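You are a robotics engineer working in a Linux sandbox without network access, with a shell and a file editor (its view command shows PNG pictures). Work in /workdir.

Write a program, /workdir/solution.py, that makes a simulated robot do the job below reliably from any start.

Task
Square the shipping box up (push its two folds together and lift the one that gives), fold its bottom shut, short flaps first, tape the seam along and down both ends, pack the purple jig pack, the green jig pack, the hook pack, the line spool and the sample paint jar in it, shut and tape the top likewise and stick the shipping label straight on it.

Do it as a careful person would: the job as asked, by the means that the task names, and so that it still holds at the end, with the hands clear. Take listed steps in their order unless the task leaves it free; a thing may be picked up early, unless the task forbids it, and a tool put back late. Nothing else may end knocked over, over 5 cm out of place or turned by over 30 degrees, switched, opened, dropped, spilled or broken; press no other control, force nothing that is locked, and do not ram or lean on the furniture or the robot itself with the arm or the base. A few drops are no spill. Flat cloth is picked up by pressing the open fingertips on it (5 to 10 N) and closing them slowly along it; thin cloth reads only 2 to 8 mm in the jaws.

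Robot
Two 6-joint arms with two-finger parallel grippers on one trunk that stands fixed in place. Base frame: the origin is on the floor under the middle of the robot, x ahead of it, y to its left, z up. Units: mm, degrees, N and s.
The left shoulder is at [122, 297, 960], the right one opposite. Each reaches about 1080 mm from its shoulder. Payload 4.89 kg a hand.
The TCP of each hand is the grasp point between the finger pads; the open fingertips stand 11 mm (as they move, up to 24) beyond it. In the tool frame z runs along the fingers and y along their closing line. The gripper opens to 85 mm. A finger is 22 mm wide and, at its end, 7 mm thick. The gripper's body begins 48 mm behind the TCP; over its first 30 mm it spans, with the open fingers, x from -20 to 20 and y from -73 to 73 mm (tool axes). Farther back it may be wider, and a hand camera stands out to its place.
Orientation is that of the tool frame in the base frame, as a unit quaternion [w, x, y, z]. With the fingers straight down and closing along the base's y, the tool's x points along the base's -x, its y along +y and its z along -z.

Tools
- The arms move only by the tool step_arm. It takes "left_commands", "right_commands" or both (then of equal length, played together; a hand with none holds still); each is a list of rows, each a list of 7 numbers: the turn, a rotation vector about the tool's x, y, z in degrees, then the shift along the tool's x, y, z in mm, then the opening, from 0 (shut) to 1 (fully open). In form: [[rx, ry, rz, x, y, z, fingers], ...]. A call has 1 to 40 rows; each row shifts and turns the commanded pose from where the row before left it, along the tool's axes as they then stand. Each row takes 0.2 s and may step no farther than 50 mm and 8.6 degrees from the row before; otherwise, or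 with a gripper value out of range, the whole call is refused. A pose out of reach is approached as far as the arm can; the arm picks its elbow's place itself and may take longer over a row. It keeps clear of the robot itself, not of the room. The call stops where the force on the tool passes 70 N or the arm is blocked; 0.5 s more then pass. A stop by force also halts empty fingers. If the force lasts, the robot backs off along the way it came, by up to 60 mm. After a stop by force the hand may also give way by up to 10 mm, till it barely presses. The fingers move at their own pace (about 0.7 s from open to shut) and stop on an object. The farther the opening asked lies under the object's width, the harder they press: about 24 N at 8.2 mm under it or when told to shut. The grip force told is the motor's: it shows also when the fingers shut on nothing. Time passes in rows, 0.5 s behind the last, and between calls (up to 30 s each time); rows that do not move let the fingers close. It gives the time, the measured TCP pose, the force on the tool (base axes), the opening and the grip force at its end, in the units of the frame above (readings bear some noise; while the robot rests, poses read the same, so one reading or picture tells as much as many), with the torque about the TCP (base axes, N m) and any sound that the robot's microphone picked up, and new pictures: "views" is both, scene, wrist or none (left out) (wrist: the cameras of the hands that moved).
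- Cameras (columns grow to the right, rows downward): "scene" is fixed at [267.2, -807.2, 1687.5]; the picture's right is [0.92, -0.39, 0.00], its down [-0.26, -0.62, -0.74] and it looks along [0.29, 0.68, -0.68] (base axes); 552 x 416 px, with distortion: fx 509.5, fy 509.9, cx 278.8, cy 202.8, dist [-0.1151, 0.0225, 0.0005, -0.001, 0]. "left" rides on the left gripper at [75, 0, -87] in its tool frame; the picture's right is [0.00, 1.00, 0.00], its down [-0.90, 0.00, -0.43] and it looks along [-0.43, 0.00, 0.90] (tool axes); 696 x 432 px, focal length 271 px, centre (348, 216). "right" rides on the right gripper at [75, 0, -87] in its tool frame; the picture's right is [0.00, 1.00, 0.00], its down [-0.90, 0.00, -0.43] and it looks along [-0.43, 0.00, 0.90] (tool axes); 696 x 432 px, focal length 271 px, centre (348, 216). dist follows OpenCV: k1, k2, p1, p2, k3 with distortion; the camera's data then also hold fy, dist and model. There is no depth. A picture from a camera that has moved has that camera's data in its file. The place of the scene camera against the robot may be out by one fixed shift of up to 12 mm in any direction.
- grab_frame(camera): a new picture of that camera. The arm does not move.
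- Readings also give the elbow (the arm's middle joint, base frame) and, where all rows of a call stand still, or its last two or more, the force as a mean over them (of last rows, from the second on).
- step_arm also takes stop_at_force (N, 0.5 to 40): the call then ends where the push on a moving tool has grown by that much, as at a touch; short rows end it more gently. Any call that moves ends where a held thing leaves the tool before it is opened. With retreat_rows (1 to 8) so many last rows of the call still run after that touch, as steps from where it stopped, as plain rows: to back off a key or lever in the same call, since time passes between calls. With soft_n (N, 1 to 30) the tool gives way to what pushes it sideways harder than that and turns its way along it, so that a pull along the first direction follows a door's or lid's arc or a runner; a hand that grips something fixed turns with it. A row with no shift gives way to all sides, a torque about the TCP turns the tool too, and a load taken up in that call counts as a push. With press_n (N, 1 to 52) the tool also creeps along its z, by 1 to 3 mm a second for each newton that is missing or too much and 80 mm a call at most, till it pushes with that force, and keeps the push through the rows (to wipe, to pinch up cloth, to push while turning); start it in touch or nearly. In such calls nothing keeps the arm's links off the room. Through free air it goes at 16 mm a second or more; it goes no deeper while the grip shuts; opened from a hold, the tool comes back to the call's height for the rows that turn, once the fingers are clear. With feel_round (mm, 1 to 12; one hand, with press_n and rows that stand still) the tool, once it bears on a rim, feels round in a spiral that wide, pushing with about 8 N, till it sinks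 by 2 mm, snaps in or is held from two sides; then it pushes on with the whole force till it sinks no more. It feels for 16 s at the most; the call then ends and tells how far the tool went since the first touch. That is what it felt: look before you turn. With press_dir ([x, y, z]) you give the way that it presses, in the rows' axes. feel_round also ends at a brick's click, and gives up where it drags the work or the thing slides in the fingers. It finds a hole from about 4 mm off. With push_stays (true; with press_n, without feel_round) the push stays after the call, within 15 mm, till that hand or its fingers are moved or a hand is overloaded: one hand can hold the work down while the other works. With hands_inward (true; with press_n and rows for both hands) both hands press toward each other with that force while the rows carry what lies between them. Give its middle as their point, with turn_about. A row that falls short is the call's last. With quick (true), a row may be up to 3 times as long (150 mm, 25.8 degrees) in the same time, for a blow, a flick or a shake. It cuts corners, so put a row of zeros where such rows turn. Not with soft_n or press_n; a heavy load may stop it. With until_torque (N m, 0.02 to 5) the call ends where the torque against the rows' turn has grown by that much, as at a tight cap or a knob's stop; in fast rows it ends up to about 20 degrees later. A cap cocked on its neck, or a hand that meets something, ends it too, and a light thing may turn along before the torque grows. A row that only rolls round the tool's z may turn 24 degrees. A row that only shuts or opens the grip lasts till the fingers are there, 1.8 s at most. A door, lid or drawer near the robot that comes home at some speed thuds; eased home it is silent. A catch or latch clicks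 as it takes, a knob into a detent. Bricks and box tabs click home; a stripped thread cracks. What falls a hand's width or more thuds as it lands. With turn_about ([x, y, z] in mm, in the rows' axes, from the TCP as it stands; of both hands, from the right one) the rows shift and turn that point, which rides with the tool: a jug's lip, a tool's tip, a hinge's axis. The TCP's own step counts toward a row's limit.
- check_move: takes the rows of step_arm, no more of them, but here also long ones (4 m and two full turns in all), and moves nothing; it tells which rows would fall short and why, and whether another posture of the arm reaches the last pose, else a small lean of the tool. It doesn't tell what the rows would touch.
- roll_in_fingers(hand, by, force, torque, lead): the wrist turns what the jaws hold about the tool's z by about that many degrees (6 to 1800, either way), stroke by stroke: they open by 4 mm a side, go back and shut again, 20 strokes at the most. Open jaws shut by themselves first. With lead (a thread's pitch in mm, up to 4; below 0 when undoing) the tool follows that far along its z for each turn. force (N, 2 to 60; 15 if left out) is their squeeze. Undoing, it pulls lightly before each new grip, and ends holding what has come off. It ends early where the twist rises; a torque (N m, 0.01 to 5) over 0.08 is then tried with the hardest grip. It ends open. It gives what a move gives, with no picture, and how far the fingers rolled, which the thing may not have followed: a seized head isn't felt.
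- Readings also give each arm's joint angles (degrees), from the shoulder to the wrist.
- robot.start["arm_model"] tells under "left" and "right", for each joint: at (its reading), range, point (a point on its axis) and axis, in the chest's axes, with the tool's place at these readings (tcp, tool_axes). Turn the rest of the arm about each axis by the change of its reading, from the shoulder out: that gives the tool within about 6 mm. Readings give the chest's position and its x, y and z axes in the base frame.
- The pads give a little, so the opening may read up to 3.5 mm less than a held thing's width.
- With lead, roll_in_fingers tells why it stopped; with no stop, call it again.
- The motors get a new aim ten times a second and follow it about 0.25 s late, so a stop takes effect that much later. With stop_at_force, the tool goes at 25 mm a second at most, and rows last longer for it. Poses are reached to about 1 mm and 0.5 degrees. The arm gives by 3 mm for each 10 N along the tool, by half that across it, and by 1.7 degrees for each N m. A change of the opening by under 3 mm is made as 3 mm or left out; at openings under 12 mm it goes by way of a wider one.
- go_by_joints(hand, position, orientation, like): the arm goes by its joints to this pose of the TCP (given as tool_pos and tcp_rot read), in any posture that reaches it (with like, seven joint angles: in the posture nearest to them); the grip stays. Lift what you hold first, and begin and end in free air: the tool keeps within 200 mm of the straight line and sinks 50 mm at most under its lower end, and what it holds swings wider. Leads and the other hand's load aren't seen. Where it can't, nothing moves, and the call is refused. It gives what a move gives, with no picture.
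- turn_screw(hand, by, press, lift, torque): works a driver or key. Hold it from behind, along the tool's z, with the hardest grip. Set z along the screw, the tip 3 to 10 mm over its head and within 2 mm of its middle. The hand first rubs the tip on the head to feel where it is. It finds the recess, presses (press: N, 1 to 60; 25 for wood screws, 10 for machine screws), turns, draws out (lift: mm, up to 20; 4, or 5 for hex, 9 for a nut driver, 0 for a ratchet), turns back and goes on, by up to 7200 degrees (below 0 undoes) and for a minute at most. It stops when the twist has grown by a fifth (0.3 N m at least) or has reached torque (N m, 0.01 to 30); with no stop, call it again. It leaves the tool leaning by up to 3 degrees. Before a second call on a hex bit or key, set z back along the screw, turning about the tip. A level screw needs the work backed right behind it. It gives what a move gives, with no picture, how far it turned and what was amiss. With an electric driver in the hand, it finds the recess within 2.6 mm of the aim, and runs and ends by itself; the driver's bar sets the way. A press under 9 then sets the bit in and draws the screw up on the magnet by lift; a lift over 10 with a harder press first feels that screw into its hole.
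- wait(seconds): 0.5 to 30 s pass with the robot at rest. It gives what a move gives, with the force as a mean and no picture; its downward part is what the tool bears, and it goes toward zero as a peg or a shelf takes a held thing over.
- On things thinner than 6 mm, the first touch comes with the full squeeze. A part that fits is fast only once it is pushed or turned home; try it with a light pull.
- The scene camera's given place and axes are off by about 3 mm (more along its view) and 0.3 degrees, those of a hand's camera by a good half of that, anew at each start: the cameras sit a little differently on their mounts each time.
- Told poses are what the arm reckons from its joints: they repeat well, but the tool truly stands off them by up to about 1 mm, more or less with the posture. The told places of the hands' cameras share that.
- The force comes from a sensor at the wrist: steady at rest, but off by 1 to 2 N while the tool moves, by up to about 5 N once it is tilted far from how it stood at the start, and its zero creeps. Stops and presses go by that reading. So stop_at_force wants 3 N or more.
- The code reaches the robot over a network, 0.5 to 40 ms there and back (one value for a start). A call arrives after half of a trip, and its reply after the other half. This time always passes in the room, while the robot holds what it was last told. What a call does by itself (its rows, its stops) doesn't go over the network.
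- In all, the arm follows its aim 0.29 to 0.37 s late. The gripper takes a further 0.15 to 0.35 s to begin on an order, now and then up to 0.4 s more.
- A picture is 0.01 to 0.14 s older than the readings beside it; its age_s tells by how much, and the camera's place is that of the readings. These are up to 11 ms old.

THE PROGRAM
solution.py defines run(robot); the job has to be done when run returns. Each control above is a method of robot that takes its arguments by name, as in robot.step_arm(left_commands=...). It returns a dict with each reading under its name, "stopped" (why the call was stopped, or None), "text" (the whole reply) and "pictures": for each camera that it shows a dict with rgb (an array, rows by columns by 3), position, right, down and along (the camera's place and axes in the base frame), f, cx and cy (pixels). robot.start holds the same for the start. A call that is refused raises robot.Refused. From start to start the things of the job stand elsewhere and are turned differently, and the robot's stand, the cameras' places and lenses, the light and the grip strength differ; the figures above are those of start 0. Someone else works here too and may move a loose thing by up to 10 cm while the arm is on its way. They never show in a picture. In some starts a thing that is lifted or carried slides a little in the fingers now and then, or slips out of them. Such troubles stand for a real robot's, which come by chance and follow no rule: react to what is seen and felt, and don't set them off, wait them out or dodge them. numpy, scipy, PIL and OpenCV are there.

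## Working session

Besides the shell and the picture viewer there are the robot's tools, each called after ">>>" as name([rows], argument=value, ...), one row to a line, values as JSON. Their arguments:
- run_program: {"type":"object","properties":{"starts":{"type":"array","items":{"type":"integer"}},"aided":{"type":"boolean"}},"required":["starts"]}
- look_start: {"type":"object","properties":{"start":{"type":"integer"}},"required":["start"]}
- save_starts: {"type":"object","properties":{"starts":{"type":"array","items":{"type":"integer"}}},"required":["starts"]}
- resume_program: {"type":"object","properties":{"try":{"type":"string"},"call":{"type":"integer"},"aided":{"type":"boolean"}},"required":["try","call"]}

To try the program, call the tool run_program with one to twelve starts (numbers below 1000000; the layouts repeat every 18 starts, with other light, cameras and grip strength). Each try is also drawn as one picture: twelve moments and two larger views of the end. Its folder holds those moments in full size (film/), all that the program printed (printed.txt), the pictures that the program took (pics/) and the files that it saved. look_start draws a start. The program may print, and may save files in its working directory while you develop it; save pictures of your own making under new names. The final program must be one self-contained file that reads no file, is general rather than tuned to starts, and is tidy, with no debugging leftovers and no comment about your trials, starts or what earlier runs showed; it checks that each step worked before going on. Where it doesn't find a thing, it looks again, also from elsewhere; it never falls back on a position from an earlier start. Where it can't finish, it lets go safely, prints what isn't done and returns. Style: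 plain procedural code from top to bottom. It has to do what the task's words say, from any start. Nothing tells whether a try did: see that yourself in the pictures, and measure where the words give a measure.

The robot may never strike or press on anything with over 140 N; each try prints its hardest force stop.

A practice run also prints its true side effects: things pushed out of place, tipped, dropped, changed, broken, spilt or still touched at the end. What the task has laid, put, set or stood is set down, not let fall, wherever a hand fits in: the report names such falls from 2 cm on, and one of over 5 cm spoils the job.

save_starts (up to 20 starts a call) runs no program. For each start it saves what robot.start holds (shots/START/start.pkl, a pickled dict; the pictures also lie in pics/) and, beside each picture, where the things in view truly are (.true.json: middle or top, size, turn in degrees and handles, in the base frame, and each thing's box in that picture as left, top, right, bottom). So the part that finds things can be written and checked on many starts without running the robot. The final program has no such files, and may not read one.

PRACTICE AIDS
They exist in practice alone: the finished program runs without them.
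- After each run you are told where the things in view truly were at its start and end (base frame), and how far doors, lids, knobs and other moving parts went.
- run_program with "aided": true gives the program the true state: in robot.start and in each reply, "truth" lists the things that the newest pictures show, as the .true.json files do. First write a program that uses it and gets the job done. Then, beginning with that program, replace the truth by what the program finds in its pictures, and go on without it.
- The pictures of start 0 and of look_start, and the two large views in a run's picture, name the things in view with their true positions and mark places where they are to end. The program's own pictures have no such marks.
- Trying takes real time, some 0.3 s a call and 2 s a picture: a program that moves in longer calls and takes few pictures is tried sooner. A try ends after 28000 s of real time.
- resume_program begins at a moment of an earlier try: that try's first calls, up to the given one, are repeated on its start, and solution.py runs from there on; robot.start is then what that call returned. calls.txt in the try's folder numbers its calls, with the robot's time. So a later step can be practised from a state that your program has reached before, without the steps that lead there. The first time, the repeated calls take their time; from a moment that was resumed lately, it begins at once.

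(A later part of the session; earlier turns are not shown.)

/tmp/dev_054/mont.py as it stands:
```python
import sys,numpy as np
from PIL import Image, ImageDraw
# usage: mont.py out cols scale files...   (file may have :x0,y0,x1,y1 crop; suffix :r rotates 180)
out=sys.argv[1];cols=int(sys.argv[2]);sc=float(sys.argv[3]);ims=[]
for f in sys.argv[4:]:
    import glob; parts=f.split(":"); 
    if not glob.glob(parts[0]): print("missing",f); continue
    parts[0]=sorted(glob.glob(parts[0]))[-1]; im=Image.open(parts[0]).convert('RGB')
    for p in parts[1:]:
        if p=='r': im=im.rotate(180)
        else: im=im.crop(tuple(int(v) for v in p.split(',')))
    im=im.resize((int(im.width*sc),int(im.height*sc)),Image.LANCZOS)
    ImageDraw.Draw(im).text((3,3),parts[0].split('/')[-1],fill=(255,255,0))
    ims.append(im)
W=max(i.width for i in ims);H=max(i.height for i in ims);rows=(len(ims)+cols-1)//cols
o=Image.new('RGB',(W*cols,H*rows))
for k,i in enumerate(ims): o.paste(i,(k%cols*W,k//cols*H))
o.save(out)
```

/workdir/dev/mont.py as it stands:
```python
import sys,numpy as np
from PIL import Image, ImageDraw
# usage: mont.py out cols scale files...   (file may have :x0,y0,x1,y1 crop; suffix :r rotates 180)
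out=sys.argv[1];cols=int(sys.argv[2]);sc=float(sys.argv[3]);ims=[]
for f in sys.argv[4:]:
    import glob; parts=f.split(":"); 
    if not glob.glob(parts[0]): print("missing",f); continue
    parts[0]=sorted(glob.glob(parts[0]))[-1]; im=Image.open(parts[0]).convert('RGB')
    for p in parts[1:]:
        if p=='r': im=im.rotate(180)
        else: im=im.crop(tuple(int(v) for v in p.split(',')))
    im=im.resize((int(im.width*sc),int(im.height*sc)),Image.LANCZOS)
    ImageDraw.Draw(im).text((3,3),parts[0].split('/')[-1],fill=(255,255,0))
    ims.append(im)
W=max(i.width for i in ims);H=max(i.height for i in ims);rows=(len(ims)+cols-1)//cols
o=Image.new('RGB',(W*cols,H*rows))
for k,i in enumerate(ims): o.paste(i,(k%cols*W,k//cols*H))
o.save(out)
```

>>> run_program(starts=[545,548,552,553,555,557,540,544], aided=false)

```text
start 545: the program ran to its end; ended at 851 s after 367 calls; force stops 0; side effects: none; picture: runs/067_start545/film.png
truly, at the start (base frame, mm): jig pack middle [734.0, 662.0, 754.0], turned 172.0 degrees; shipping box inside top [784.0, 240.0, 833.0], turned -90.0 degrees; jig pack middle [759.0, 507.0, 754.0], turned 137.0 degrees; hook pack middle [727.0, -113.0, 752.0], turned -96.0 degrees; line spool middle [724.0, -282.0, 752.0], turned 149.0 degrees; sample paint jar middle [842.0, 650.0, 767.0], turned 112.0 degrees; shipping label middle [933.0, 466.0, 815.0], turned -112.0 degrees; shipping box back bottom flap middle [733.0, 60.0, 752.0], turned to 0.0 degrees (shut 90.0, open 0.0); shipping box right bottom flap middle [737.0, 30.0, 745.0], turned to -0.0 degrees (shut 90.0, open 0.0); shipping box back wall middle [824.0, 60.0, 752.0], turned to 178.0 degrees (shut 90.0, open 0.0); shipping box right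 wall middle [824.0, 30.0, 745.0], turned to 2.0 degrees (shut 90.0, open 0.0); shipping box front bottom flap middle [733.0, 240.0, 742.0], turned to 0.0 degrees (shut 90.0, open 0.0); shipping box left bottom flap middle [737.0, 270.0, 749.0], turned to 0.0 degrees (shut 90.0, open 0.0); shipping box right top flap middle [911.0, 30.0, 745.0], turned to -0.0 degrees (shut 90.0, open 0.0); shipping box back top flap middle [915.0, 60.0, 752.0], turned to 0.0 degrees (shut 90.0, open 0.0)
truly, at the end (base frame, mm): shipping box middle [731.0, 34.0, 787.0], turned 168.0 degrees; shipping label middle [734.0, 85.0, 835.0], turned -102.0 degrees; shipping box front top flap middle [741.0, 79.0, 833.0], turned to 90.1 degrees (shut 90.0, open 0.0); shipping box back wall middle [763.0, 215.0, 787.0], turned to 92.1 degrees (shut 90.0, open 0.0); shipping box back top flap middle [753.0, 170.0, 833.0], turned to 90.1 degrees (shut 90.0, open 0.0); shipping box right top flap middle [673.0, 142.0, 829.0], turned to 89.9 degrees (shut 90.0, open 0.0)
truly, parts that move: shipping box back bottom flap turns from 90 (shut) to 0 (open) degrees: 0 at the start, -0.2 to 90.3 on the way, 90 at the end; shipping box right bottom flap turns from 90 (shut) to 0 (open) degrees: -0 at the start, -0.8 to 137.1 on the way, 89.7 at the end; shipping box back wall turns from 90 (shut) to 0 (open) degrees: 178 at the start, 46.3 to 178 on the way, 92.1 at the end; shipping box right wall turns from 90 (shut) to 0 (open) degrees: 2 at the start, 2 to 133.7 on the way, 87.9 at the end; shipping box front bottom flap turns from 90 (shut) to 0 (open) degrees: 0 at the start, -1.4 to 90.3 on the way, 90 at the end; shipping box left bottom flap turns from 90 (shut) to 0 (open) degrees: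 0 at the start, -1.3 to 136 on the way, 89.7 at the end; shipping box right top flap turns from 90 (shut) to 0 (open) degrees: -0 at the start, -0 to 90.7 on the way, 89.9 at the end; shipping box back top flap turns from 90 (shut) to 0 (open) degrees: 0 at the start, -0.6 to 90.3 on the way, 90.1 at the end
367s Trying again, as the purple jig pack slipped out of the left hand.
468s Trying again, as the hook pack slipped out of the right hand.
851s The box is packed, taped and labelled.

start 548: the program ran to its end; ended at 840 s after 365 calls; force stops 0; side effects: none; picture: runs/067_start548/film.png
truly, at the start (base frame, mm): jig pack middle [693.0, 551.0, 754.0], turned -12.0 degrees; shipping box inside top [734.0, 290.0, 833.0], turned -90.0 degrees; jig pack middle [692.0, 723.0, 754.0], turned 58.0 degrees; hook pack middle [731.0, -158.0, 752.0], turned -164.0 degrees; line spool middle [715.0, -263.0, 752.0], turned 29.0 degrees; sample paint jar middle [823.0, 647.0, 767.0], turned 0.0 degrees; shipping label middle [907.0, 512.0, 815.0], turned -107.0 degrees; shipping box back bottom flap middle [683.0, 110.0, 752.0], turned to 0.0 degrees (shut 90.0, open 0.0); shipping box right bottom flap middle [687.0, 80.0, 745.0], turned to -0.0 degrees (shut 90.0, open 0.0); shipping box left bottom flap middle [687.0, 320.0, 749.0], turned to 0.0 degrees (shut 90.0, open 0.0); shipping box front bottom flap middle [683.0, 290.0, 742.0], turned to 0.0 degrees (shut 90.0, open 0.0); shipping box back wall middle [774.0, 110.0, 752.0], turned to 178.0 degrees (shut 90.0, open 0.0); shipping box left wall middle [774.0, 320.0, 749.0], turned to 2.0 degrees (shut 90.0, open 0.0)
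truly, at the end (base frame, mm): shipping box middle [732.0, 33.0, 787.0], turned 168.0 degrees; shipping label middle [737.0, 83.0, 835.0], turned -102.0 degrees; shipping box front top flap middle [742.0, 78.0, 833.0], turned to 90.0 degrees (shut 90.0, open 0.0); shipping box back wall middle [764.0, 214.0, 787.0], turned to 92.1 degrees (shut 90.0, open 0.0); shipping box back top flap middle [755.0, 169.0, 833.0], turned to 90.0 degrees (shut 90.0, open 0.0); shipping box right top flap middle [674.0, 141.0, 829.0], turned to 89.7 degrees (shut 90.0, open 0.0); label feeder middle [924.0, 507.0, 777.0], turned -107.0 degrees
truly, parts that move: shipping box back bottom flap turns from 90 (shut) to 0 (open) degrees: 0 at the start, -0.2 to 90.3 on the way, 90 at the end; shipping box right bottom flap turns from 90 (shut) to 0 (open) degrees: -0 at the start, -0.1 to 134.6 on the way, 89.7 at the end; shipping box left bottom flap turns from 90 (shut) to 0 (open) degrees: 0 at the start, -0.9 to 136.2 on the way, 89.7 at the end; shipping box front bottom flap turns from 90 (shut) to 0 (open) degrees: 0 at the start, -3.9 to 90.3 on the way, 90 at the end; shipping box back wall turns from 90 (shut) to 0 (open) degrees: 178 at the start, 46.4 to 178 on the way, 92.1 at the end; shipping box left wall turns from 90 (shut) to 0 (open) degrees: 2 at the start, 2 to 133.6 on the way, 87.9 at the end; shipping box left top flap turns from 90 (shut) to 0 (open) degrees: 0 at the start, 0 to 90 on the way, 89.7 at the end; shipping box front top flap turns from 90 (shut) to 0 (open) degrees: 0 at the start, 0 to 90 on the way, 90 at the end
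354s Trying again, as the left hand missed the purple jig pack.
485s Trying again, as the line spool slipped out of the right hand.
632s Trying again, as the tape gun slipped out of the right hand.
840s The box is packed, taped and labelled.

start 552: the program ran to its end; ended at 92 s after 38 calls; force stops 0; side effects: none; picture: runs/067_start552/film.png
truly, at the start (base frame, mm): shipping box middle [824.0, 290.0, 742.0], turned -90.0 degrees; jig pack middle [781.0, 545.0, 754.0], turned 3.0 degrees; shipping box inside top [784.0, 290.0, 833.0], turned -90.0 degrees; jig pack middle [714.0, 460.0, 754.0], turned 1.0 degrees; hook pack middle [716.0, -120.0, 752.0], turned -93.0 degrees; line spool middle [756.0, -245.0, 752.0], turned 71.0 degrees; sample paint jar middle [787.0, 657.0, 767.0], turned -110.0 degrees; shipping label middle [942.0, 517.0, 815.0], turned -76.0 degrees; shipping box right bottom flap middle [737.0, 80.0, 745.0], turned to -0.0 degrees (shut 90.0, open 0.0); shipping box back bottom flap middle [733.0, 110.0, 752.0], turned to 0.0 degrees (shut 90.0, open 0.0); shipping box left bottom flap middle [737.0, 320.0, 749.0], turned to 0.0 degrees (shut 90.0, open 0.0); shipping box front bottom flap middle [733.0, 290.0, 742.0], turned to 0.0 degrees (shut 90.0, open 0.0); shipping box back wall middle [824.0, 110.0, 752.0], turned to 178.0 degrees (shut 90.0, open 0.0); shipping box left wall middle [824.0, 320.0, 749.0], turned to 2.0 degrees (shut 90.0, open 0.0)
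truly, at the end (base frame, mm): shipping box middle [670.0, 171.0, 876.0], turned -90.0 degrees; jig pack middle [781.0, 545.0, 754.0], turned 3.0 degrees; shipping box inside top [762.0, 172.0, 916.0], turned -90.0 degrees; jig pack middle [714.0, 460.0, 754.0], turned 1.0 degrees; hook pack middle [716.0, -120.0, 752.0], turned -93.0 degrees; line spool middle [756.0, -245.0, 752.0], turned 71.0 degrees; sample paint jar middle [787.0, 657.0, 767.0], turned -110.0 degrees; shipping label middle [942.0, 517.0, 815.0], turned -76.0 degrees; shipping box right bottom flap middle [762.0, 49.0, 964.0], turned to 0.1 degrees (shut 90.0, open 0.0); shipping box left bottom flap middle [761.0, 293.0, 964.0], turned to -0.3 degrees (shut 90.0, open 0.0); shipping box left wall middle [761.0, 293.0, 876.0], turned to 89.4 degrees (shut 90.0, open 0.0); shipping box front bottom flap middle [670.0, 171.0, 968.0], turned to 0.1 degrees (shut 90.0, open 0.0); shipping box back bottom flap middle [854.0, 170.0, 968.0], turned to 0.0 degrees (shut 90.0, open 0.0); shipping box back wall middle [854.0, 170.0, 876.0], turned to 90.6 degrees (shut 90.0, open 0.0); shipping box left top flap middle [761.0, 293.0, 789.0], turned to 0.0 degrees (shut 90.0, open 0.0); shipping box back top flap middle [852.0, 170.0, 785.0], turned to 1.5 degrees (shut 90.0, open 0.0)
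truly, parts that move: shipping box right bottom flap turns from 90 (shut) to 0 (open) degrees: -0 at the start, -0 to 0.1 on the way, 0.1 at the end; shipping box back bottom flap turns from 90 (shut) to 0 (open) degrees: 0 at the start, 0 to 0 on the way, 0 at the end; shipping box left bottom flap turns from 90 (shut) to 0 (open) degrees: 0 at the start, -0.4 to 1 on the way, -0.3 at the end; shipping box front bottom flap turns from 90 (shut) to 0 (open) degrees: 0 at the start, 0 to 0.1 on the way, 0.1 at the end; shipping box back wall turns from 90 (shut) to 0 (open) degrees: 178 at the start, 47 to 178 on the way, 90.6 at the end; shipping box left wall turns from 90 (shut) to 0 (open) degrees: 2 at the start, 2 to 133 on the way, 89.4 at the end; shipping box left top flap turns from 90 (shut) to 0 (open) degrees: 0 at the start, 0 to 0 on the way, 0 at the end; shipping box front top flap turns from 90 (shut) to 0 (open) degrees: 0 at the start, 0 to 0.7 on the way, 0.4 at the end
89s Stopped, as the left hand fell short by 9 mm. Not done: squaring the box, shutting the bottom, taping the bottom, turning the box over, packing, shutting the top, taping the top, labelling.
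92s The hands could not be drawn back, as the left hand fell short by 41 mm.

start 553: the program ran to its end; ended at 749 s after 331 calls; force stops 0; side effects: none; picture: runs/067_start553/film.png
truly, at the start (base frame, mm): shipping box middle [824.0, 290.0, 742.0], turned -90.0 degrees; jig pack middle [815.0, 696.0, 754.0], turned -100.0 degrees; shipping box inside top [784.0, 290.0, 833.0], turned -90.0 degrees; jig pack middle [722.0, 465.0, 754.0], turned -4.0 degrees; hook pack middle [795.0, -137.0, 752.0], turned -7.0 degrees; line spool middle [832.0, -261.0, 752.0], turned -46.0 degrees; sample paint jar middle [705.0, 679.0, 767.0], turned -98.0 degrees; shipping label middle [875.0, 513.0, 815.0], turned -97.0 degrees; shipping box back bottom flap middle [733.0, 110.0, 752.0], turned to 0.0 degrees (shut 90.0, open 0.0); shipping box right bottom flap middle [737.0, 80.0, 745.0], turned to -0.0 degrees (shut 90.0, open 0.0); shipping box back wall middle [824.0, 110.0, 752.0], turned to 178.0 degrees (shut 90.0, open 0.0); shipping box left bottom flap middle [736.0, 320.0, 749.0], turned to 0.0 degrees (shut 90.0, open 0.0)
truly, at the end (base frame, mm): shipping box middle [732.0, 31.0, 787.0], turned 168.0 degrees; shipping label middle [735.0, 80.0, 835.0], turned -102.0 degrees; shipping box front top flap middle [741.0, 76.0, 833.0], turned to 90.1 degrees (shut 90.0, open 0.0); label feeder middle [893.0, 511.0, 777.0], turned -97.0 degrees; shipping box back wall middle [763.0, 212.0, 787.0], turned to 92.1 degrees (shut 90.0, open 0.0); shipping box back top flap middle [754.0, 167.0, 833.0], turned to 90.1 degrees (shut 90.0, open 0.0); shipping box right top flap middle [673.0, 138.0, 829.0], turned to 89.9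 degrees (shut 90.0, open 0.0)
truly, parts that move: shipping box back bottom flap turns from 90 (shut) to 0 (open) degrees: 0 at the start, -0.1 to 90.3 on the way, 90 at the end; shipping box right bottom flap turns from 90 (shut) to 0 (open) degrees: -0 at the start, -0 to 92.7 on the way, 89.7 at the end; shipping box back wall turns from 90 (shut) to 0 (open) degrees: 178 at the start, 47.2 to 178 on the way, 92.1 at the end; shipping box left bottom flap turns from 90 (shut) to 0 (open) degrees: 0 at the start, -0.6 to 136.8 on the way, 89.7 at the end; shipping box left wall turns from 90 (shut) to 0 (open) degrees: 2 at the start, 2 to 132.8 on the way, 87.9 at the end; shipping box front bottom flap turns from 90 (shut) to 0 (open) degrees: 0 at the start, -3.5 to 90.3 on the way, 90 at the end; shipping box left top flap turns from 90 (shut) to 0 (open) degrees: 0 at the start, 0 to 90.8 on the way, 89.9 at the end; shipping box front top flap turns from 90 (shut) to 0 (open) degrees: 0 at the start, -0.7 to 90.3 on the way, 90.1 at the end
749s The box is packed, taped and labelled.

start 555: the program ran to its end; ended at 290 s after 142 calls; force stops 0; side effects: none; picture: runs/067_start555/film.png
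truly, at the start (base frame, mm): jig pack middle [814.0, 663.0, 754.0], turned 130.0 degrees; shipping box inside top [734.0, 240.0, 833.0], turned -90.0 degrees; jig pack middle [762.0, 518.0, 754.0], turned -29.0 degrees; hook pack middle [683.0, -123.0, 752.0], turned 14.0 degrees; line spool middle [722.0, -227.0, 752.0], turned 152.0 degrees; sample paint jar middle [676.0, 637.0, 767.0], turned -134.0 degrees; shipping label middle [898.0, 456.0, 815.0], turned -100.0 degrees; shipping box back bottom flap middle [683.0, 60.0, 752.0], turned to 0.0 degrees (shut 90.0, open 0.0); shipping box back wall middle [774.0, 60.0, 752.0], turned to 178.0 degrees (shut 90.0, open 0.0); shipping box back top flap middle [865.0, 60.0, 752.0], turned to 0.0 degrees (shut 90.0, open 0.0); shipping box front bottom flap middle [683.0, 240.0, 742.0], turned to 0.0 degrees (shut 90.0, open 0.0); shipping box left bottom flap middle [687.0, 270.0, 749.0], turned to 0.0 degrees (shut 90.0, open 0.0)
truly, at the end (base frame, mm): shipping box middle [718.0, 36.0, 876.0], turned -12.0 degrees; jig pack middle [814.0, 663.0, 754.0], turned 130.0 degrees; shipping box inside top [737.0, 126.0, 916.0], turned -12.0 degrees; jig pack middle [762.0, 518.0, 754.0], turned -29.0 degrees; hook pack middle [683.0, -123.0, 752.0], turned 14.0 degrees; line spool middle [722.0, -227.0, 752.0], turned 152.0 degrees; sample paint jar middle [676.0, 637.0, 767.0], turned -134.0 degrees; shipping label middle [898.0, 456.0, 815.0], turned -100.0 degrees; shipping box left bottom flap middle [665.0, 139.0, 919.0], turned to 89.0 degrees (shut 90.0, open 0.0); shipping box back bottom flap middle [754.0, 179.0, 949.0], turned to 53.4 degrees (shut 90.0, open 0.0); shipping box front bottom flap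 middle [726.0, 72.0, 949.0], turned to 53.5 degrees (shut 90.0, open 0.0); shipping box left wall middle [621.0, 150.0, 876.0], turned to 87.9 degrees (shut 90.0, open 0.0); shipping box right bottom flap middle [815.0, 112.0, 919.0], turned to 89.0 degrees (shut 90.0, open 0.0); shipping box back wall middle [762.0, 215.0, 876.0], turned to 92.1 degrees (shut 90.0, open 0.0); shipping box right wall middle [859.0, 101.0, 876.0], turned to 87.9 degrees (shut 90.0, open 0.0); shipping box left top flap middle [621.0, 150.0, 789.0], turned to 0.0 degrees (shut 90.0, open 0.0)
truly, parts that move: shipping box back bottom flap turns from 90 (shut) to 0 (open) degrees: 0 at the start, -0.3 to 90.3 on the way, 53.4 at the end; shipping box back wall turns from 90 (shut) to 0 (open) degrees: 178 at the start, 47.2 to 178 on the way, 92.1 at the end; shipping box back top flap turns from 90 (shut) to 0 (open) degrees: 0 at the start, 0 to 1.2 on the way, -0 at the end; shipping box front bottom flap turns from 90 (shut) to 0 (open) degrees: 0 at the start, -4.1 to 90.3 on the way, 53.5 at the end; shipping box left bottom flap turns from 90 (shut) to 0 (open) degrees: 0 at the start, -0.7 to 137.2 on the way, 89 at the end; shipping box left wall turns from 90 (shut) to 0 (open) degrees: 2 at the start, 2 to 132.8 on the way, 87.9 at the end; shipping box left top flap turns from 90 (shut) to 0 (open) degrees: 0 at the start, 0 to 0 on the way, 0 at the end; shipping box front top flap turns from 90 (shut) to 0 (open) degrees: 0 at the start, 0 to 0.9 on the way, 0.9 at the end
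209s Trying again, as the tape gun slipped out of the right hand.
228s Trying again, as the tape gun is not to be seen.
242s Trying again, as the tape gun is not to be seen.
256s Trying again, as the tape gun is not to be seen.
270s Trying again, as the tape gun is not to be seen.
285s Stopped, as the tape gun is not to be seen. Not done: taping the bottom, turning the box over, packing, shutting the top, taping the top, labelling.

start 557: the program ran to its end; ended at 739 s after 330 calls; force stops 0; side effects: none; picture: runs/067_start557/film.png
truly, at the start (base frame, mm): jig pack middle [731.0, 545.0, 754.0], turned -104.0 degrees; shipping box inside top [784.0, 240.0, 833.0], turned -90.0 degrees; jig pack middle [731.0, 435.0, 754.0], turned -3.0 degrees; hook pack middle [729.0, -116.0, 752.0], turned -127.0 degrees; line spool middle [817.0, -204.0, 752.0], turned 97.0 degrees; sample paint jar middle [809.0, 686.0, 767.0], turned -165.0 degrees; shipping label middle [886.0, 487.0, 815.0], turned -79.0 degrees; shipping box back bottom flap middle [733.0, 60.0, 752.0], turned to 0.0 degrees (shut 90.0, open 0.0); shipping box right bottom flap middle [737.0, 30.0, 745.0], turned to -0.0 degrees (shut 90.0, open 0.0); shipping box back wall middle [824.0, 60.0, 752.0], turned to 178.0 degrees (shut 90.0, open 0.0); shipping box right wall middle [824.0, 30.0, 745.0], turned to 2.0 degrees (shut 90.0, open 0.0); shipping box front bottom flap middle [733.0, 240.0, 742.0], turned to 0.0 degrees (shut 90.0, open 0.0); shipping box left bottom flap middle [737.0, 270.0, 749.0], turned to 0.0 degrees (shut 90.0, open 0.0)
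truly, at the end (base frame, mm): shipping box middle [730.0, 33.0, 787.0], turned 168.0 degrees; shipping label middle [734.0, 82.0, 835.0], turned -102.0 degrees; shipping box front top flap middle [740.0, 77.0, 833.0], turned to 90.1 degrees (shut 90.0, open 0.0); label feeder middle [903.0, 491.0, 777.0], turned -79.0 degrees; shipping box back top flap middle [754.0, 169.0, 833.0], turned to 90.1 degrees (shut 90.0, open 0.0); shipping box back wall middle [763.0, 214.0, 787.0], turned to 92.1 degrees (shut 90.0, open 0.0); shipping box right top flap middle [673.0, 141.0, 829.0], turned to 89.9 degrees (shut 90.0, open 0.0)
truly, parts that move: shipping box back bottom flap turns from 90 (shut) to 0 (open) degrees: 0 at the start, -0.2 to 90.3 on the way, 90 at the end; shipping box right bottom flap turns from 90 (shut) to 0 (open) degrees: -0 at the start, -0.1 to 132.7 on the way, 89.7 at the end; shipping box back wall turns from 90 (shut) to 0 (open) degrees: 178 at the start, 47.5 to 178 on the way, 92.1 at the end; shipping box right wall turns from 90 (shut) to 0 (open) degrees: 2 at the start, 2 to 132.5 on the way, 87.9 at the end; shipping box front bottom flap turns from 90 (shut) to 0 (open) degrees: 0 at the start, -4.2 to 90.3 on the way, 90 at the end; shipping box left bottom flap turns from 90 (shut) to 0 (open) degrees: 0 at the start, -0.1 to 135.5 on the way, 89.7 at the end; shipping box left wall turns from 90 (shut) to 0 (open) degrees: 2 at the start, 2 to 132.5 on the way, 87.9 at the end; shipping box left top flap turns from 90 (shut) to 0 (open) degrees: 0 at the start, 0 to 90.4 on the way, 89.9 at the end
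738s The box is packed, taped and labelled.

start 540: the program ran to its end; ended at 749 s after 331 calls; force stops 0; side effects: none; picture: runs/067_start540/film.png
truly, at the start (base frame, mm): jig pack middle [697.0, 589.0, 754.0], turned 168.0 degrees; shipping box inside top [734.0, 290.0, 833.0], turned -90.0 degrees; jig pack middle [698.0, 499.0, 754.0], turned -4.0 degrees; hook pack middle [681.0, -78.0, 752.0], turned -58.0 degrees; line spool middle [656.0, -291.0, 752.0], turned 163.0 degrees; sample paint jar middle [837.0, 708.0, 767.0], turned 7.0 degrees; shipping label middle [909.0, 542.0, 815.0], turned -121.0 degrees; shipping box back bottom flap middle [683.0, 110.0, 752.0], turned to 0.0 degrees (shut 90.0, open 0.0); shipping box left bottom flap middle [687.0, 320.0, 749.0], turned to 0.0 degrees (shut 90.0, open 0.0)
truly, at the end (base frame, mm): shipping box middle [738.0, 30.0, 787.0], turned 168.0 degrees; shipping label middle [744.0, 79.0, 835.0], turned -102.0 degrees; shipping box front top flap middle [747.0, 74.0, 833.0], turned to 90.2 degrees (shut 90.0, open 0.0); shipping box right top flap middle [679.0, 137.0, 829.0], turned to 89.9 degrees (shut 90.0, open 0.0); shipping box back wall middle [768.0, 211.0, 787.0], turned to 92.1 degrees (shut 90.0, open 0.0); shipping box back top flap middle [759.0, 166.0, 833.0], turned to 90.2 degrees (shut 90.0, open 0.0); label feeder middle [924.0, 533.0, 777.0], turned -121.0 degrees
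truly, parts that move: shipping box back bottom flap turns from 90 (shut) to 0 (open) degrees: 0 at the start, -0.1 to 90.3 on the way, 90 at the end; shipping box left bottom flap turns from 90 (shut) to 0 (open) degrees: 0 at the start, -1.2 to 134.8 on the way, 89.7 at the end; shipping box left wall turns from 90 (shut) to 0 (open) degrees: 2 at the start, 2 to 133.6 on the way, 87.9 at the end; shipping box front bottom flap turns from 90 (shut) to 0 (open) degrees: 0 at the start, -4 to 90.3 on the way, 90 at the end; shipping box left top flap turns from 90 (shut) to 0 (open) degrees: 0 at the start, 0 to 90.4 on the way, 89.9 at the end; shipping box front top flap turns from 90 (shut) to 0 (open) degrees: 0 at the start, 0 to 90.3 on the way, 90.2 at the end; shipping box back wall turns from 90 (shut) to 0 (open) degrees: 178 at the start, 46.4 to 178 on the way, 92.1 at the end; shipping box back top flap turns from 90 (shut) to 0 (open) degrees: 0 at the start, -2.3 to 90.3 on the way, 90.2 at the end
749s The box is packed, taped and labelled.

start 544: the program ran to its end; ended at 745 s after 332 calls; force stops 0; side effects: none; picture: runs/067_start544/film.png
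truly, at the start (base frame, mm): shipping box middle [824.0, 240.0, 742.0], turned -90.0 degrees; jig pack middle [725.0, 532.0, 754.0], turned 137.0 degrees; shipping box inside top [784.0, 240.0, 833.0], turned -90.0 degrees; jig pack middle [724.0, 402.0, 754.0], turned 179.0 degrees; hook pack middle [753.0, -90.0, 752.0], turned -1.0 degrees; line spool middle [705.0, -285.0, 752.0], turned -70.0 degrees; sample paint jar middle [864.0, 625.0, 767.0], turned 83.0 degrees; shipping label middle [840.0, 456.0, 815.0], turned -86.0 degrees; shipping box back bottom flap middle [733.0, 60.0, 752.0], turned to 0.0 degrees (shut 90.0, open 0.0); shipping box right bottom flap middle [737.0, 30.0, 745.0], turned to -0.0 degrees (shut 90.0, open 0.0); shipping box right wall middle [824.0, 30.0, 745.0], turned to 2.0 degrees (shut 90.0, open 0.0); shipping box back wall middle [824.0, 60.0, 752.0], turned to 178.0 degrees (shut 90.0, open 0.0)
truly, at the end (base frame, mm): shipping box middle [733.0, 31.0, 787.0], turned 168.0 degrees; shipping label middle [737.0, 80.0, 835.0], turned -102.0 degrees; label feeder middle [858.0, 457.0, 777.0], turned -86.0 degrees; shipping box front top flap middle [743.0, 75.0, 833.0], turned to 90.1 degrees (shut 90.0, open 0.0); shipping box back wall middle [765.0, 211.0, 787.0], turned to 92.0 degrees (shut 90.0, open 0.0); shipping box back top flap middle [756.0, 167.0, 833.0], turned to 90.1 degrees (shut 90.0, open 0.0); shipping box right top flap middle [675.0, 138.0, 829.0], turned to 89.9 degrees (shut 90.0, open 0.0)
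truly, parts that move: shipping box back bottom flap turns from 90 (shut) to 0 (open) degrees: 0 at the start, -0.1 to 90.3 on the way, 90 at the end; shipping box right bottom flap turns from 90 (shut) to 0 (open) degrees: -0 at the start, -0.3 to 134 on the way, 89.7 at the end; shipping box right wall turns from 90 (shut) to 0 (open) degrees: 2 at the start, 2 to 132.7 on the way, 88 at the end; shipping box back wall turns from 90 (shut) to 0 (open) degrees: 178 at the start, 47.3 to 178 on the way, 92 at the end; shipping box left bottom flap turns from 90 (shut) to 0 (open) degrees: 0 at the start, -0.2 to 135.5 on the way, 89.7 at the end; shipping box left wall turns from 90 (shut) to 0 (open) degrees: 2 at the start, 2 to 132.7 on the way, 88 at the end; shipping box front bottom flap turns from 90 (shut) to 0 (open) degrees: 0 at the start, -1.4 to 90.3 on the way, 90 at the end; shipping box left top flap turns from 90 (shut) to 0 (open) degrees: 0 at the start, 0 to 90.2 on the way, 89.9 at the end
745s The box is packed, taped and labelled.
```

```bash
cd /workdir; cat runs/067_start552/log.txt | cut -c1-260; echo; tail -n 22 runs/067_start555/log.txt | cut -c1-260; tail -12 runs/067_start552/calls.txt; ls runs/067_start555/pics | grep png | tr '\n' ' '
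```

```text
== 0 t=0.0 
[ipping box 0.59 [821. 287.] 0]
slid t=16 l[0,4,4]o0 r[0,-1,1]o0 
seated t=18 l[-1,1,1]o0 r[0,1,0]o0 
squeezed t=20 l[-4,30,5]o0 r[1,-29,4]o0 
lifted t=24 l[-1,5,3]o0 r[0,-5,-1]o0 
open t=31 l[0,2,0]o0 r[1,-2,0]o0 
open t=33 l[-1,2,4]o0 r[1,0,0]o0 
gripped t=51 l[0,2,-3]o4 r[0,-4,1]o4 
both t=80 l[-1,0,-2]o4 r[0,-1,0]o4 
down t=86 l[-2,-2,18]o4 r[2,-3,8]o4 
Stopped, as the left hand fell short by 9 mm. Not done: squaring the box, shutting the bottom, taping the bottom, turning the box over, packing, shutting the top, taping the top, labelling.
stopped t=89 l[-1,0,0]o34 r[0,0,0]o34 
  !91.0 left hand out of reach, approached as far as the arm can: row 3 (row 3: joint 3 at its end (1 is at the shoulder); short by 10.0 mm and 0.0 degrees)
  !91.8 left hand out of reach, approached as far as the arm can: row 1 (row 1: joint 3 at its end (1 is at the shoulder); short by 9.0 mm and 0.0 degrees)
The hands could not be drawn back, as the left hand fell short by 41 mm.

Trying again, as the tape gun is not to be seen.
[d tape gun 0.18 [961. -11.] -101]
[d tape gun 0.24 [960.  -7.] -100]
[d tape gun 0.20 [966. -10.] -109]
[d tape gun 0.09 [942. -17.] -64]
Trying again, as the tape gun is not to be seen.
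[d tape gun 0.19 [962.  -7.] -102]
[d tape gun 0.24 [962.  -5.] -102]
[d tape gun 0.21 [966.  -7.] -113]
[d tape gun 0.09 [996. -76.] 123]
Trying again, as the tape gun is not to be seen.
[d tape gun 0.19 [962.  -6.] -103]
[d tape gun 0.23 [963.  -3.] -103]
[d tape gun 0.21 [967.  -6.] -114]
[d tape gun 0.08 [954.  -5.] -83]
Trying again, as the tape gun is not to be seen.
[d tape gun 0.17 [963.  -4.] -104]
[d tape gun 0.23 [963.  -1.] -105]
[d tape gun 0.22 [968.  -4.] -116]
[d tape gun 0.08 [951. -11.] -77]
Stopped, as the tape gun is not to be seen. Not done: taping the bottom, turning the box over, packing, shutting the top, taping the top, labelling.
stopped t=285 l[-1,0,7]o47 r[0,1,-1]o85 
27 55.3 s step_arm
28 59.6 s step_arm
29 75.2 s wait
30 77.5 s step_arm
31 79.1 s step_arm
32 80.5 s step_arm
33 84.8 s step_arm
34 86.2 s step_arm
35 88.6 s step_arm
36 89.8 s step_arm
37 91.0 s step_arm
38 91.8 s step_arm
000_left.png 000_right.png 000_scene.png 003_left.png 006_left.png 059_left.png 068_left.png 089_right.png 091_right.png 096_right.png 098_left.png 101_right.png 118_right.png 120_right.png 122_right.png 124_right.png 129_right.png 131_right.png 133_right.png 135_right.png 140_right.png 142_right.png 144_right.png 146_right.png 151_right.png 153_right.png 155_right.png 157_right.png 162_right.png 164_right.png 166_right.png 168_right.png 
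```

View /workdir/runs/067_start555/film.png

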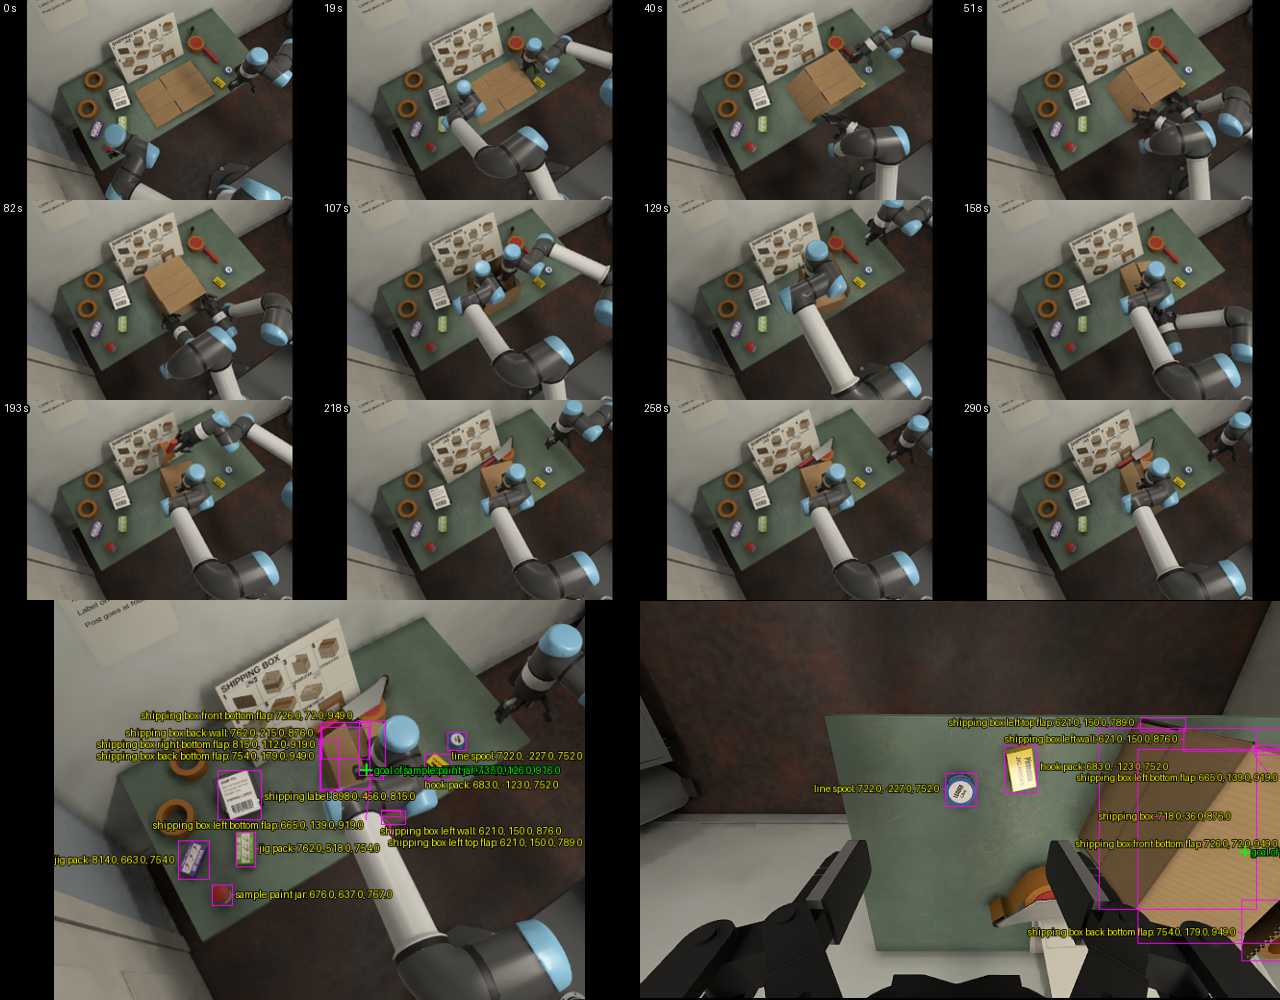

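```bash
cd /workdir; sed -n '/== 2/,/is not to be seen/p' runs/067_start555/log.txt | cut -c1-260; sed -n 72,104p runs/067_start555/calls.txt | tr '\n' '|'; python dev/mont.py /tmp/m.png 2 1 runs/067_start555/pics/{096,101,118,120}_right.png
```

```text
== 2 t=164.4 
[d tape gun 0.71 [ 950. -163.] 7]
[d tape gun 0.47 [ 943. -162.] 7]
hub taken 283,131 n17463 gap 22.1
[box inside 0.49 [741. 121.] -11]
hub far 301,168 n8922 gap 22.1
2.8@0.0 4.4@6.0 4.9@11.2 4.8@15.6 3.7@20.2 3.9@26.2 3.8@32.1 4.2@38.0   !209.1 stopped in row 13 (right hand): the held thing left the tool / THUD
Trying again, as the tape gun slipped out of the right hand.
[d tape gun 0.19 [959. -13.] -101]
[d tape gun 0.26 [954. -10.] -99]
[d tape gun 0.21 [963. -12.] -109]
[d tape gun 0.10 [1003.  -56.] 157]
Trying again, as the tape gun is not to be seen.
72 182.4 s step_arm|73 183.9 s step_arm|74 183.9 s grab_frame|75 185.4 s step_arm|76 185.4 s grab_frame|77 192.9 s step_arm|78 192.9 s grab_frame|79 194.4 s step_arm|80 195.4 s step_arm|81 196.5 s step_arm|82 197.5 s step_arm|83 198.6 s step_arm|84 199.6 s step_arm|85 200.7 s step_arm|86 201.7 s step_arm|87 202.8 s step_arm|88 205.3 s step_arm|89 209.1 s step_arm|90 210.4 s step_arm|91 211.2 s step_arm|92 217.9 s step_arm|93 217.9 s grab_frame|94 221.1 s step_arm|95 221.1 s grab_frame|96 224.9 s step_arm|97 224.9 s grab_frame|98 228.2 s step_arm|99 228.2 s grab_frame|100 230.4 s step_arm|101 231.2 s step_arm|102 232.8 s step_arm|103 232.9 s grab_frame|104 235.2 s step_arm|
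```

View /tmp/m.png

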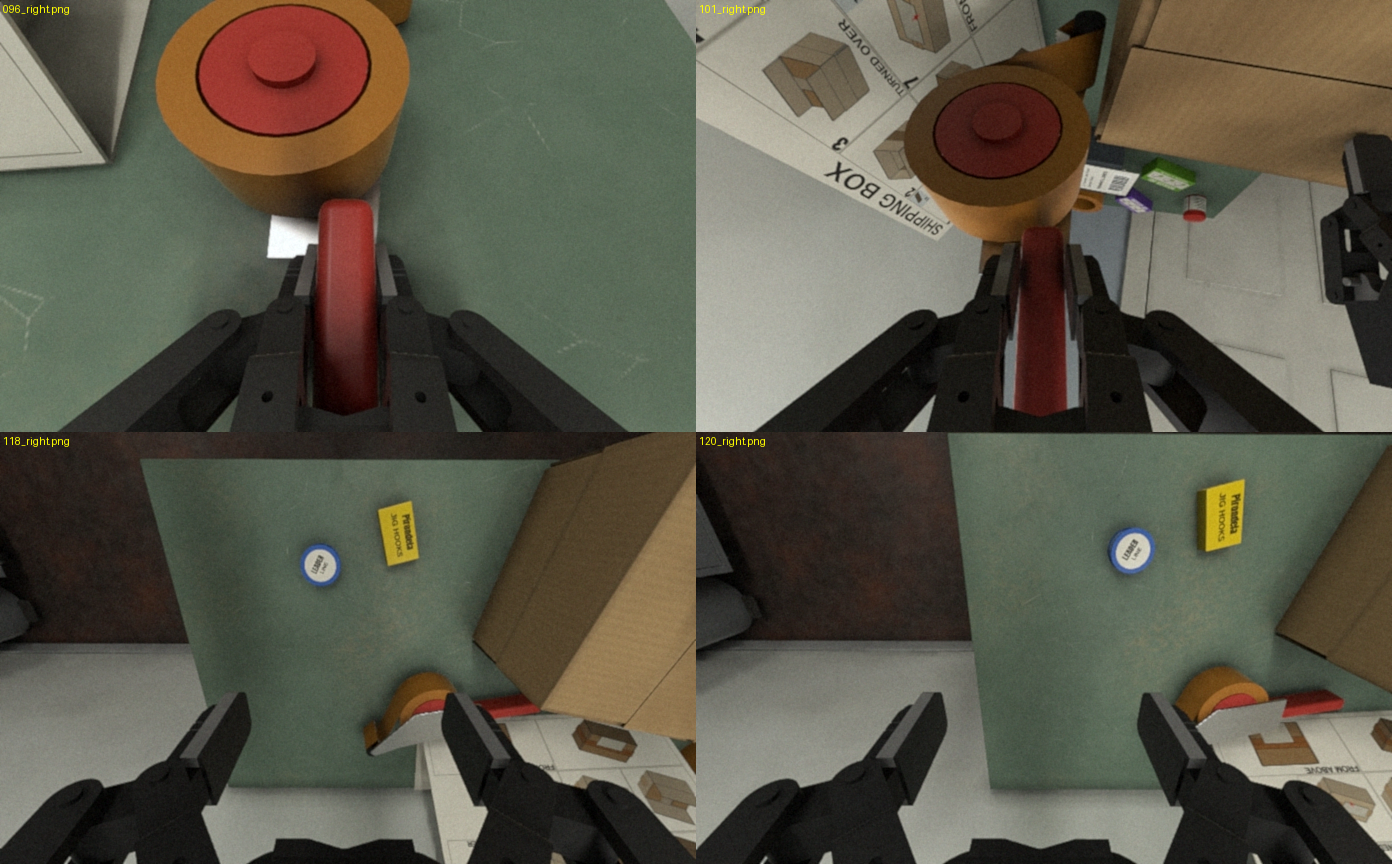

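```bash
cd /workdir; for d in runs/06[457]*; do echo -n "${d:5} "; grep -h -A1 "^hub far" $d/log.txt | grep -v '^--' | sed 's/hub far//; s/rips.*//' | cut -c1-70 | tr '\n' '|'; echo; echo -n "      "; grep -h "^hub" $d/log.txt | sed 's/hub //; s/ gap//' | tr '\n' '|'; echo; done; ls runs/067_start557/pics | grep right.png | head -8
```

```text
064_start11  285,127 n17302 gap 24.1|1.7@0.0 6.8@6.0 | 284,125 n17454 gap 23.7|3.3@0.0 7.4@6.0 |
      taken 285,126 n17346 24.1|far 285,127 n17302 24.1|back 294,121 n17973 23.7|taken 287,125 n17039 23.7|taken 284,125 n17445 23.7|far 284,125 n17454 23.7|back 292,122 n17691 23.7|
064_start14  284,120 n16912 gap 24.0|5.4@0.0 5.5@3.8 7.6@7.4 | 282,125 n17337 gap 24.0|5.1@0.0 5.9@4.2 10.3@7.1 |
      taken 283,122 n17400 24.0|far 284,120 n16912 24.0|back 283,119 n17729 23.6|taken 282,127 n17878 24.0|far 282,125 n17337 24.0|back 283,126 n17828 23.6|
064_start3  283,131 n16369 gap 22.9|5.1@0.0 7.2@4.2 | 284,125 n15942 gap 23.2|2.8@0.0 6.3@6.0 9.1@8.4 |
      taken 281,132 n16832 22.9|far 283,131 n16369 22.9|back 284,128 n18339 22.3|taken 279,127 n16549 23.2|far 284,125 n15942 23.2|back 286,122 n17760 22.3|
064_start9  288,128 n16056 gap 23.3|4.1@0.0 8.2@5.5 | 289,125 n15878 gap 22.8|3.2@0.0 4.9@6.0 8.6@10.4 |
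      taken 287,130 n16524 23.3|far 288,128 n16056 23.3|back 290,126 n18137 22.3|taken 289,127 n16421 22.8|far 289,125 n15878 22.8|back 291,124 n17643 22.3|
065_start199  287,125 n16809 gap 23.2|3.9@0.0 9.4@5.9 | 288,126 n17050 gap 23.5|3.7@0.0 6.0@6.0 9.0@8.8 |
      taken 286,125 n16921 23.2|far 287,125 n16809 23.2|back 290,120 n17926 22.7|taken 287,127 n17329 23.5|far 288,126 n17050 23.5|back 290,122 n18556 22.7|
065_start200  287,127 n16605 gap 22.9|3.0@0.0 7.6@6.0 | 287,126 n17173 gap 23.5|3.6@0.0 4.9@6.0 6.2@10.4 8.5@13.0 |
      taken 286,129 n17036 22.9|far 287,127 n16605 22.9|back 289,126 n18013 22.4|taken 287,128 n17679 23.5|far 287,126 n17173 23.5|back 291,124 n18491 23.1|
065_start204  286,126 n17059 gap 23.6|4.6@0.0 7.2@4.8 | 285,125 n17137 gap 23.6|2.8@0.0 4.5@6.0 7.3@11.0 |
      taken 285,127 n17370 23.6|far 286,126 n17059 23.6|back 288,122 n18268 23.2|taken 285,127 n17538 23.6|far 285,125 n17137 23.6|back 287,122 n18533 22.8|
065_start205  288,124 n17016 gap 24.1|5.0@0.0 5.4@4.3 9.2@8.1 | 289,124 n16439 gap 23.1|3.4@0.0 6.9@6.0 |
      taken 288,125 n17402 24.1|far 288,124 n17016 24.1|back 290,123 n17496 23.4|taken 288,125 n16952 23.1|far 289,124 n16439 23.1|back 290,124 n17192 23.1|
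065_start208  286,127 n16456 gap 24.1|3.7@0.0 5.5@6.0 8.4@9.5 | 285,126 n16616 gap 24.1|3.7@0.0 4.8@6.0 8.3@10.6 |
      taken 285,127 n16603 24.1|far 286,127 n16456 24.1|back 289,122 n17707 23.8|taken 285,126 n16718 24.1|far 285,126 n16616 24.1|back 288,122 n17849 23.8|
065_start214  281,123 n17497 gap 23.7|2.7@0.0 6.5@6.0 9.2@8.1 | 282,125 n17177 gap 23.1|3.9@0.0 5.0@5.8 10.0@10.1 |
      taken 280,125 n17950 23.7|far 281,123 n17497 23.7|back 282,120 n18866 22.9|taken 282,127 n17713 23.1|far 282,125 n17177 23.1|back 283,122 n18898 22.4|
067_start540  279,123 n17661 gap 23.8|1.2@0.0 6.4@6.0 7.2@8.3 | 278,128 n17335 gap 22.7|1.2@0.0 4.7@6.0 7.5@10.7 |
      taken 278,124 n17888 23.0|far 279,123 n17661 23.8|back 281,120 n18436 23.0|taken 278,129 n17784 22.7|far 278,128 n17335 22.7|back 280,128 n17781 22.7|
067_start544  280,130 n18099 gap 23.2|4.6@0.0 8.8@4.9 | 283,124 n17679 gap 23.2|4.2@0.0 5.3@5.5 7.0@9.3 |
      taken 279,132 n18518 23.2|far 280,130 n18099 23.2|back 285,128 n19306 22.8|taken 282,126 n18154 23.2|far 283,124 n17679 23.2|back 283,124 n18501 23.2|
067_start545  287,121 n17422 gap 24.8|3.3@0.0 6.1@6.0 7.4@8.7 | 285,127 n17571 gap 24.1|4.6@0.0 5.2@4.9 6.0@8.9 8.0@11.7 |
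      taken 285,121 n17769 24.8|far 287,121 n17422 24.8|back 289,128 n16115 24.1|taken 285,129 n18034 24.1|far 285,127 n17571 24.1|back 287,127 n18532 23.8|
067_start548  292,133 n15220 gap 23.0|4.9@0.0 8.4@4.4 | 288,129 n16890 gap 23.0|3.4@0.0 5.7@6.0 7.2@9.3 |
      taken 285,131 n17842 23.8|far 292,133 n15220 23.0|back 293,135 n15986 23.0|taken 287,130 n18224 24.2|taken 287,132 n17618 23.0|far 288,129 n16890 23.0|back 291,129 n18387 22.6|
067_start552 
      
067_start553  286,121 n17120 gap 23.0|4.3@0.0 7.2@5.2 | 287,125 n16838 gap 23.0|3.3@0.0 4.9@6.0 8.9@10.4 |
      taken 285,121 n17218 23.0|far 286,121 n17120 23.0|back 287,116 n18063 22.4|taken 286,126 n17186 23.0|far 287,125 n16838 23.0|back 288,123 n18217 22.4|
067_start555  301,168 n8922 gap 22.1|2.8@0.0 4.4@6.0 4.9@11.2 4.8@15.6 3.7@20.2 3.9@26.2 3.8@32.1 4.2@38.0 |
      taken 283,131 n17463 22.1|far 301,168 n8922 22.1|
067_start557  288,126 n17066 gap 22.8|5.6@0.0 6.3@3.5 8.1@5.9 | 289,123 n16711 gap 22.8|3.9@0.0 6.3@5.9 8.5@8.3 |
      taken 288,127 n17374 22.8|far 288,126 n17066 22.8|back 291,125 n17822 22.8|taken 289,125 n17212 22.8|far 289,123 n16711 22.8|back 290,123 n17785 22.4|
000_right.png
090_right.png
092_right.png
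097_right.png
102_right.png
135_right.png
141_right.png
211_right.png
```

```bash
cd /workdir; ls runs/067_start548/pics | grep right.png | tr '\n' ' '; python dev/mont.py /tmp/m.png 2 1 runs/067_start557/pics/{097,102}_right.png runs/067_start555/pics/{096,101}_right.png; cat runs/067_start548/log.txt | cut -c1-200 | sed -n '/== 2/,/== 7/p' | grep -v "^[a-zA-Z]* t=" | head -70
```

```text
000_right.png 090_right.png 092_right.png 097_right.png 102_right.png 129_right.png 135_right.png 223_right.png 225_right.png 237_right.png 240_right.png 242_right.png 251_right.png 257_right.png 260_right.png 271_right.png 312_right.png 315_right.png 319_right.png 324_right.png 327_right.png 331_right.png 335_right.png 361_right.png 366_right.png == 2 t=170.5 
[d tape gun 0.71 [ 966. -136.] 1]
[d tape gun 0.46 [ 964. -139.] 1]
hub taken 285,131 n17842 gap 23.8
[box inside 0.56 [743. 121.] -11]
hub far 292,133 n15220 gap 23.0
4.9@0.0 8.4@4.4 rips 2 [ 5. -0. -1.]
11.4@0.0 8.7@-1.7 rips 2 [ 1. -0.  8.]
  !213.1 stopped in row 2 (left hand): the held thing left the tool
14.6@0.0 18.9@2.3 brace t=221 l[-3,-1,18]o46 r[0,2,5]o23 
8.9@0.0 rips 6 [-0.  1.  7.]
7.0@0.0 rips 2 [-6.  1.  0.]
cut heard: snap
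hub back 293,135 n15986 gap 23.0
[d tape gun 0.46 [ 965. -143.] -2]
[box inside 0.71 [746. 124.] -11]
tape shares [0.95, 1.0, 1.0]
== 3 t=286.6 
squeeze held 9.7
squeeze held 12.2
== 4 t=328.2 
[box inside 0.65 [747. 129.] -11]
[ping label 0.71 [908. 514.] -17]
0.75 0.57 0.53 [e jig pack 0.75 [692. 553.] -11]
0.80 0.32 0.80 0.31 [e jig pack 0.80 [693. 551.] -12]
area 0
Trying again, as the left hand missed the purple jig pack.
[box inside 0.65 [747. 129.] -11]
0.77 0.40 0.42 [e jig pack 0.77 [649. 474.] 171]
0.82 0.33 [e jig pack 0.82 [650. 473.] 171]
first 36 purple jig pack (33, -18) level 36 [ 2. -0.  1.] gap 49.5
area 612
0.75 0.47 [n jig pack 0.75 [690. 727.] 58]
0.64 0.31 [n jig pack 0.64 [690. 723.] 58]
first 36 green jig pack (-33, -18) level 36 [-0.  0.  1.] gap 49.5
area 598
0.75 0.44 0.64 [hook pack 0.75 [ 733. -157.] 16]
0.71 0.38 [hook pack 0.71 [ 732. -157.] -164]
first 60 hook pack (-33, -18) level 59 [-0.  1.  1.] gap 41.7
area 2074
0.77 0.43 [line spool 0.77 [ 716. -263.] 113]
0.73 0.33 [line spool 0.73 [ 716. -262.] 102]
  !478.9 stopped in row 20 (right hand): the held thing left the tool / THUD
area 0
Trying again, as the line spool slipped out of the right hand.
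[box inside 0.66 [747. 129.] -11]
0.84 0.42 [line spool 0.84 [ 721. -123.] 175]
0.81 0.31 [line spool 0.81 [ 720. -123.] 6]
first 61 line spool (33, -18) level 61 [ 0. -0.  1.] gap 53.4
area 598
0.65 0.44 [ paint jar 0.65 [825. 650.] -48]
0.62 [ paint jar 0.62 [823. 647.] 132]
first 64 sample paint jar (33, 52) level 64 [0. 0. 2.] gap 47.2
area 1751
== 5 t=563.2 
[box inside 0.65 [747. 129.] -11]
8.2@0.0 15.0@4.4 18.7@6.2 flat t=608 l[-4,4,19]o48 r[-1,2,-1]o8 
== 6 t=611.4 
[d tape gun 0.70 [ 967. -140.] -2]
[d tape gun 0.46 [ 965. -143.] -2]
hub taken 287,130 n18224 gap 24.2
  !632.1 stopped in row 4 (right hand): the held thing left the tool
Trying again, as the tape gun slipped out of the right hand.
[d tape gun 0.71 [ 965. -142.] -0]
[d tape gun 0.47 [ 962. -145.] -0]
hub taken 287,132 n17618 gap 23.0
[box inside 0.44 [748. 124.] -12]
hub far 288,129 n16890 gap 23.0
3.4@0.0 5.7@6.0 7.2@9.3 rips 3 [ 5.  1. -1.]
10.4@0.0 rips 2 [ 1.  1. 10.]
```

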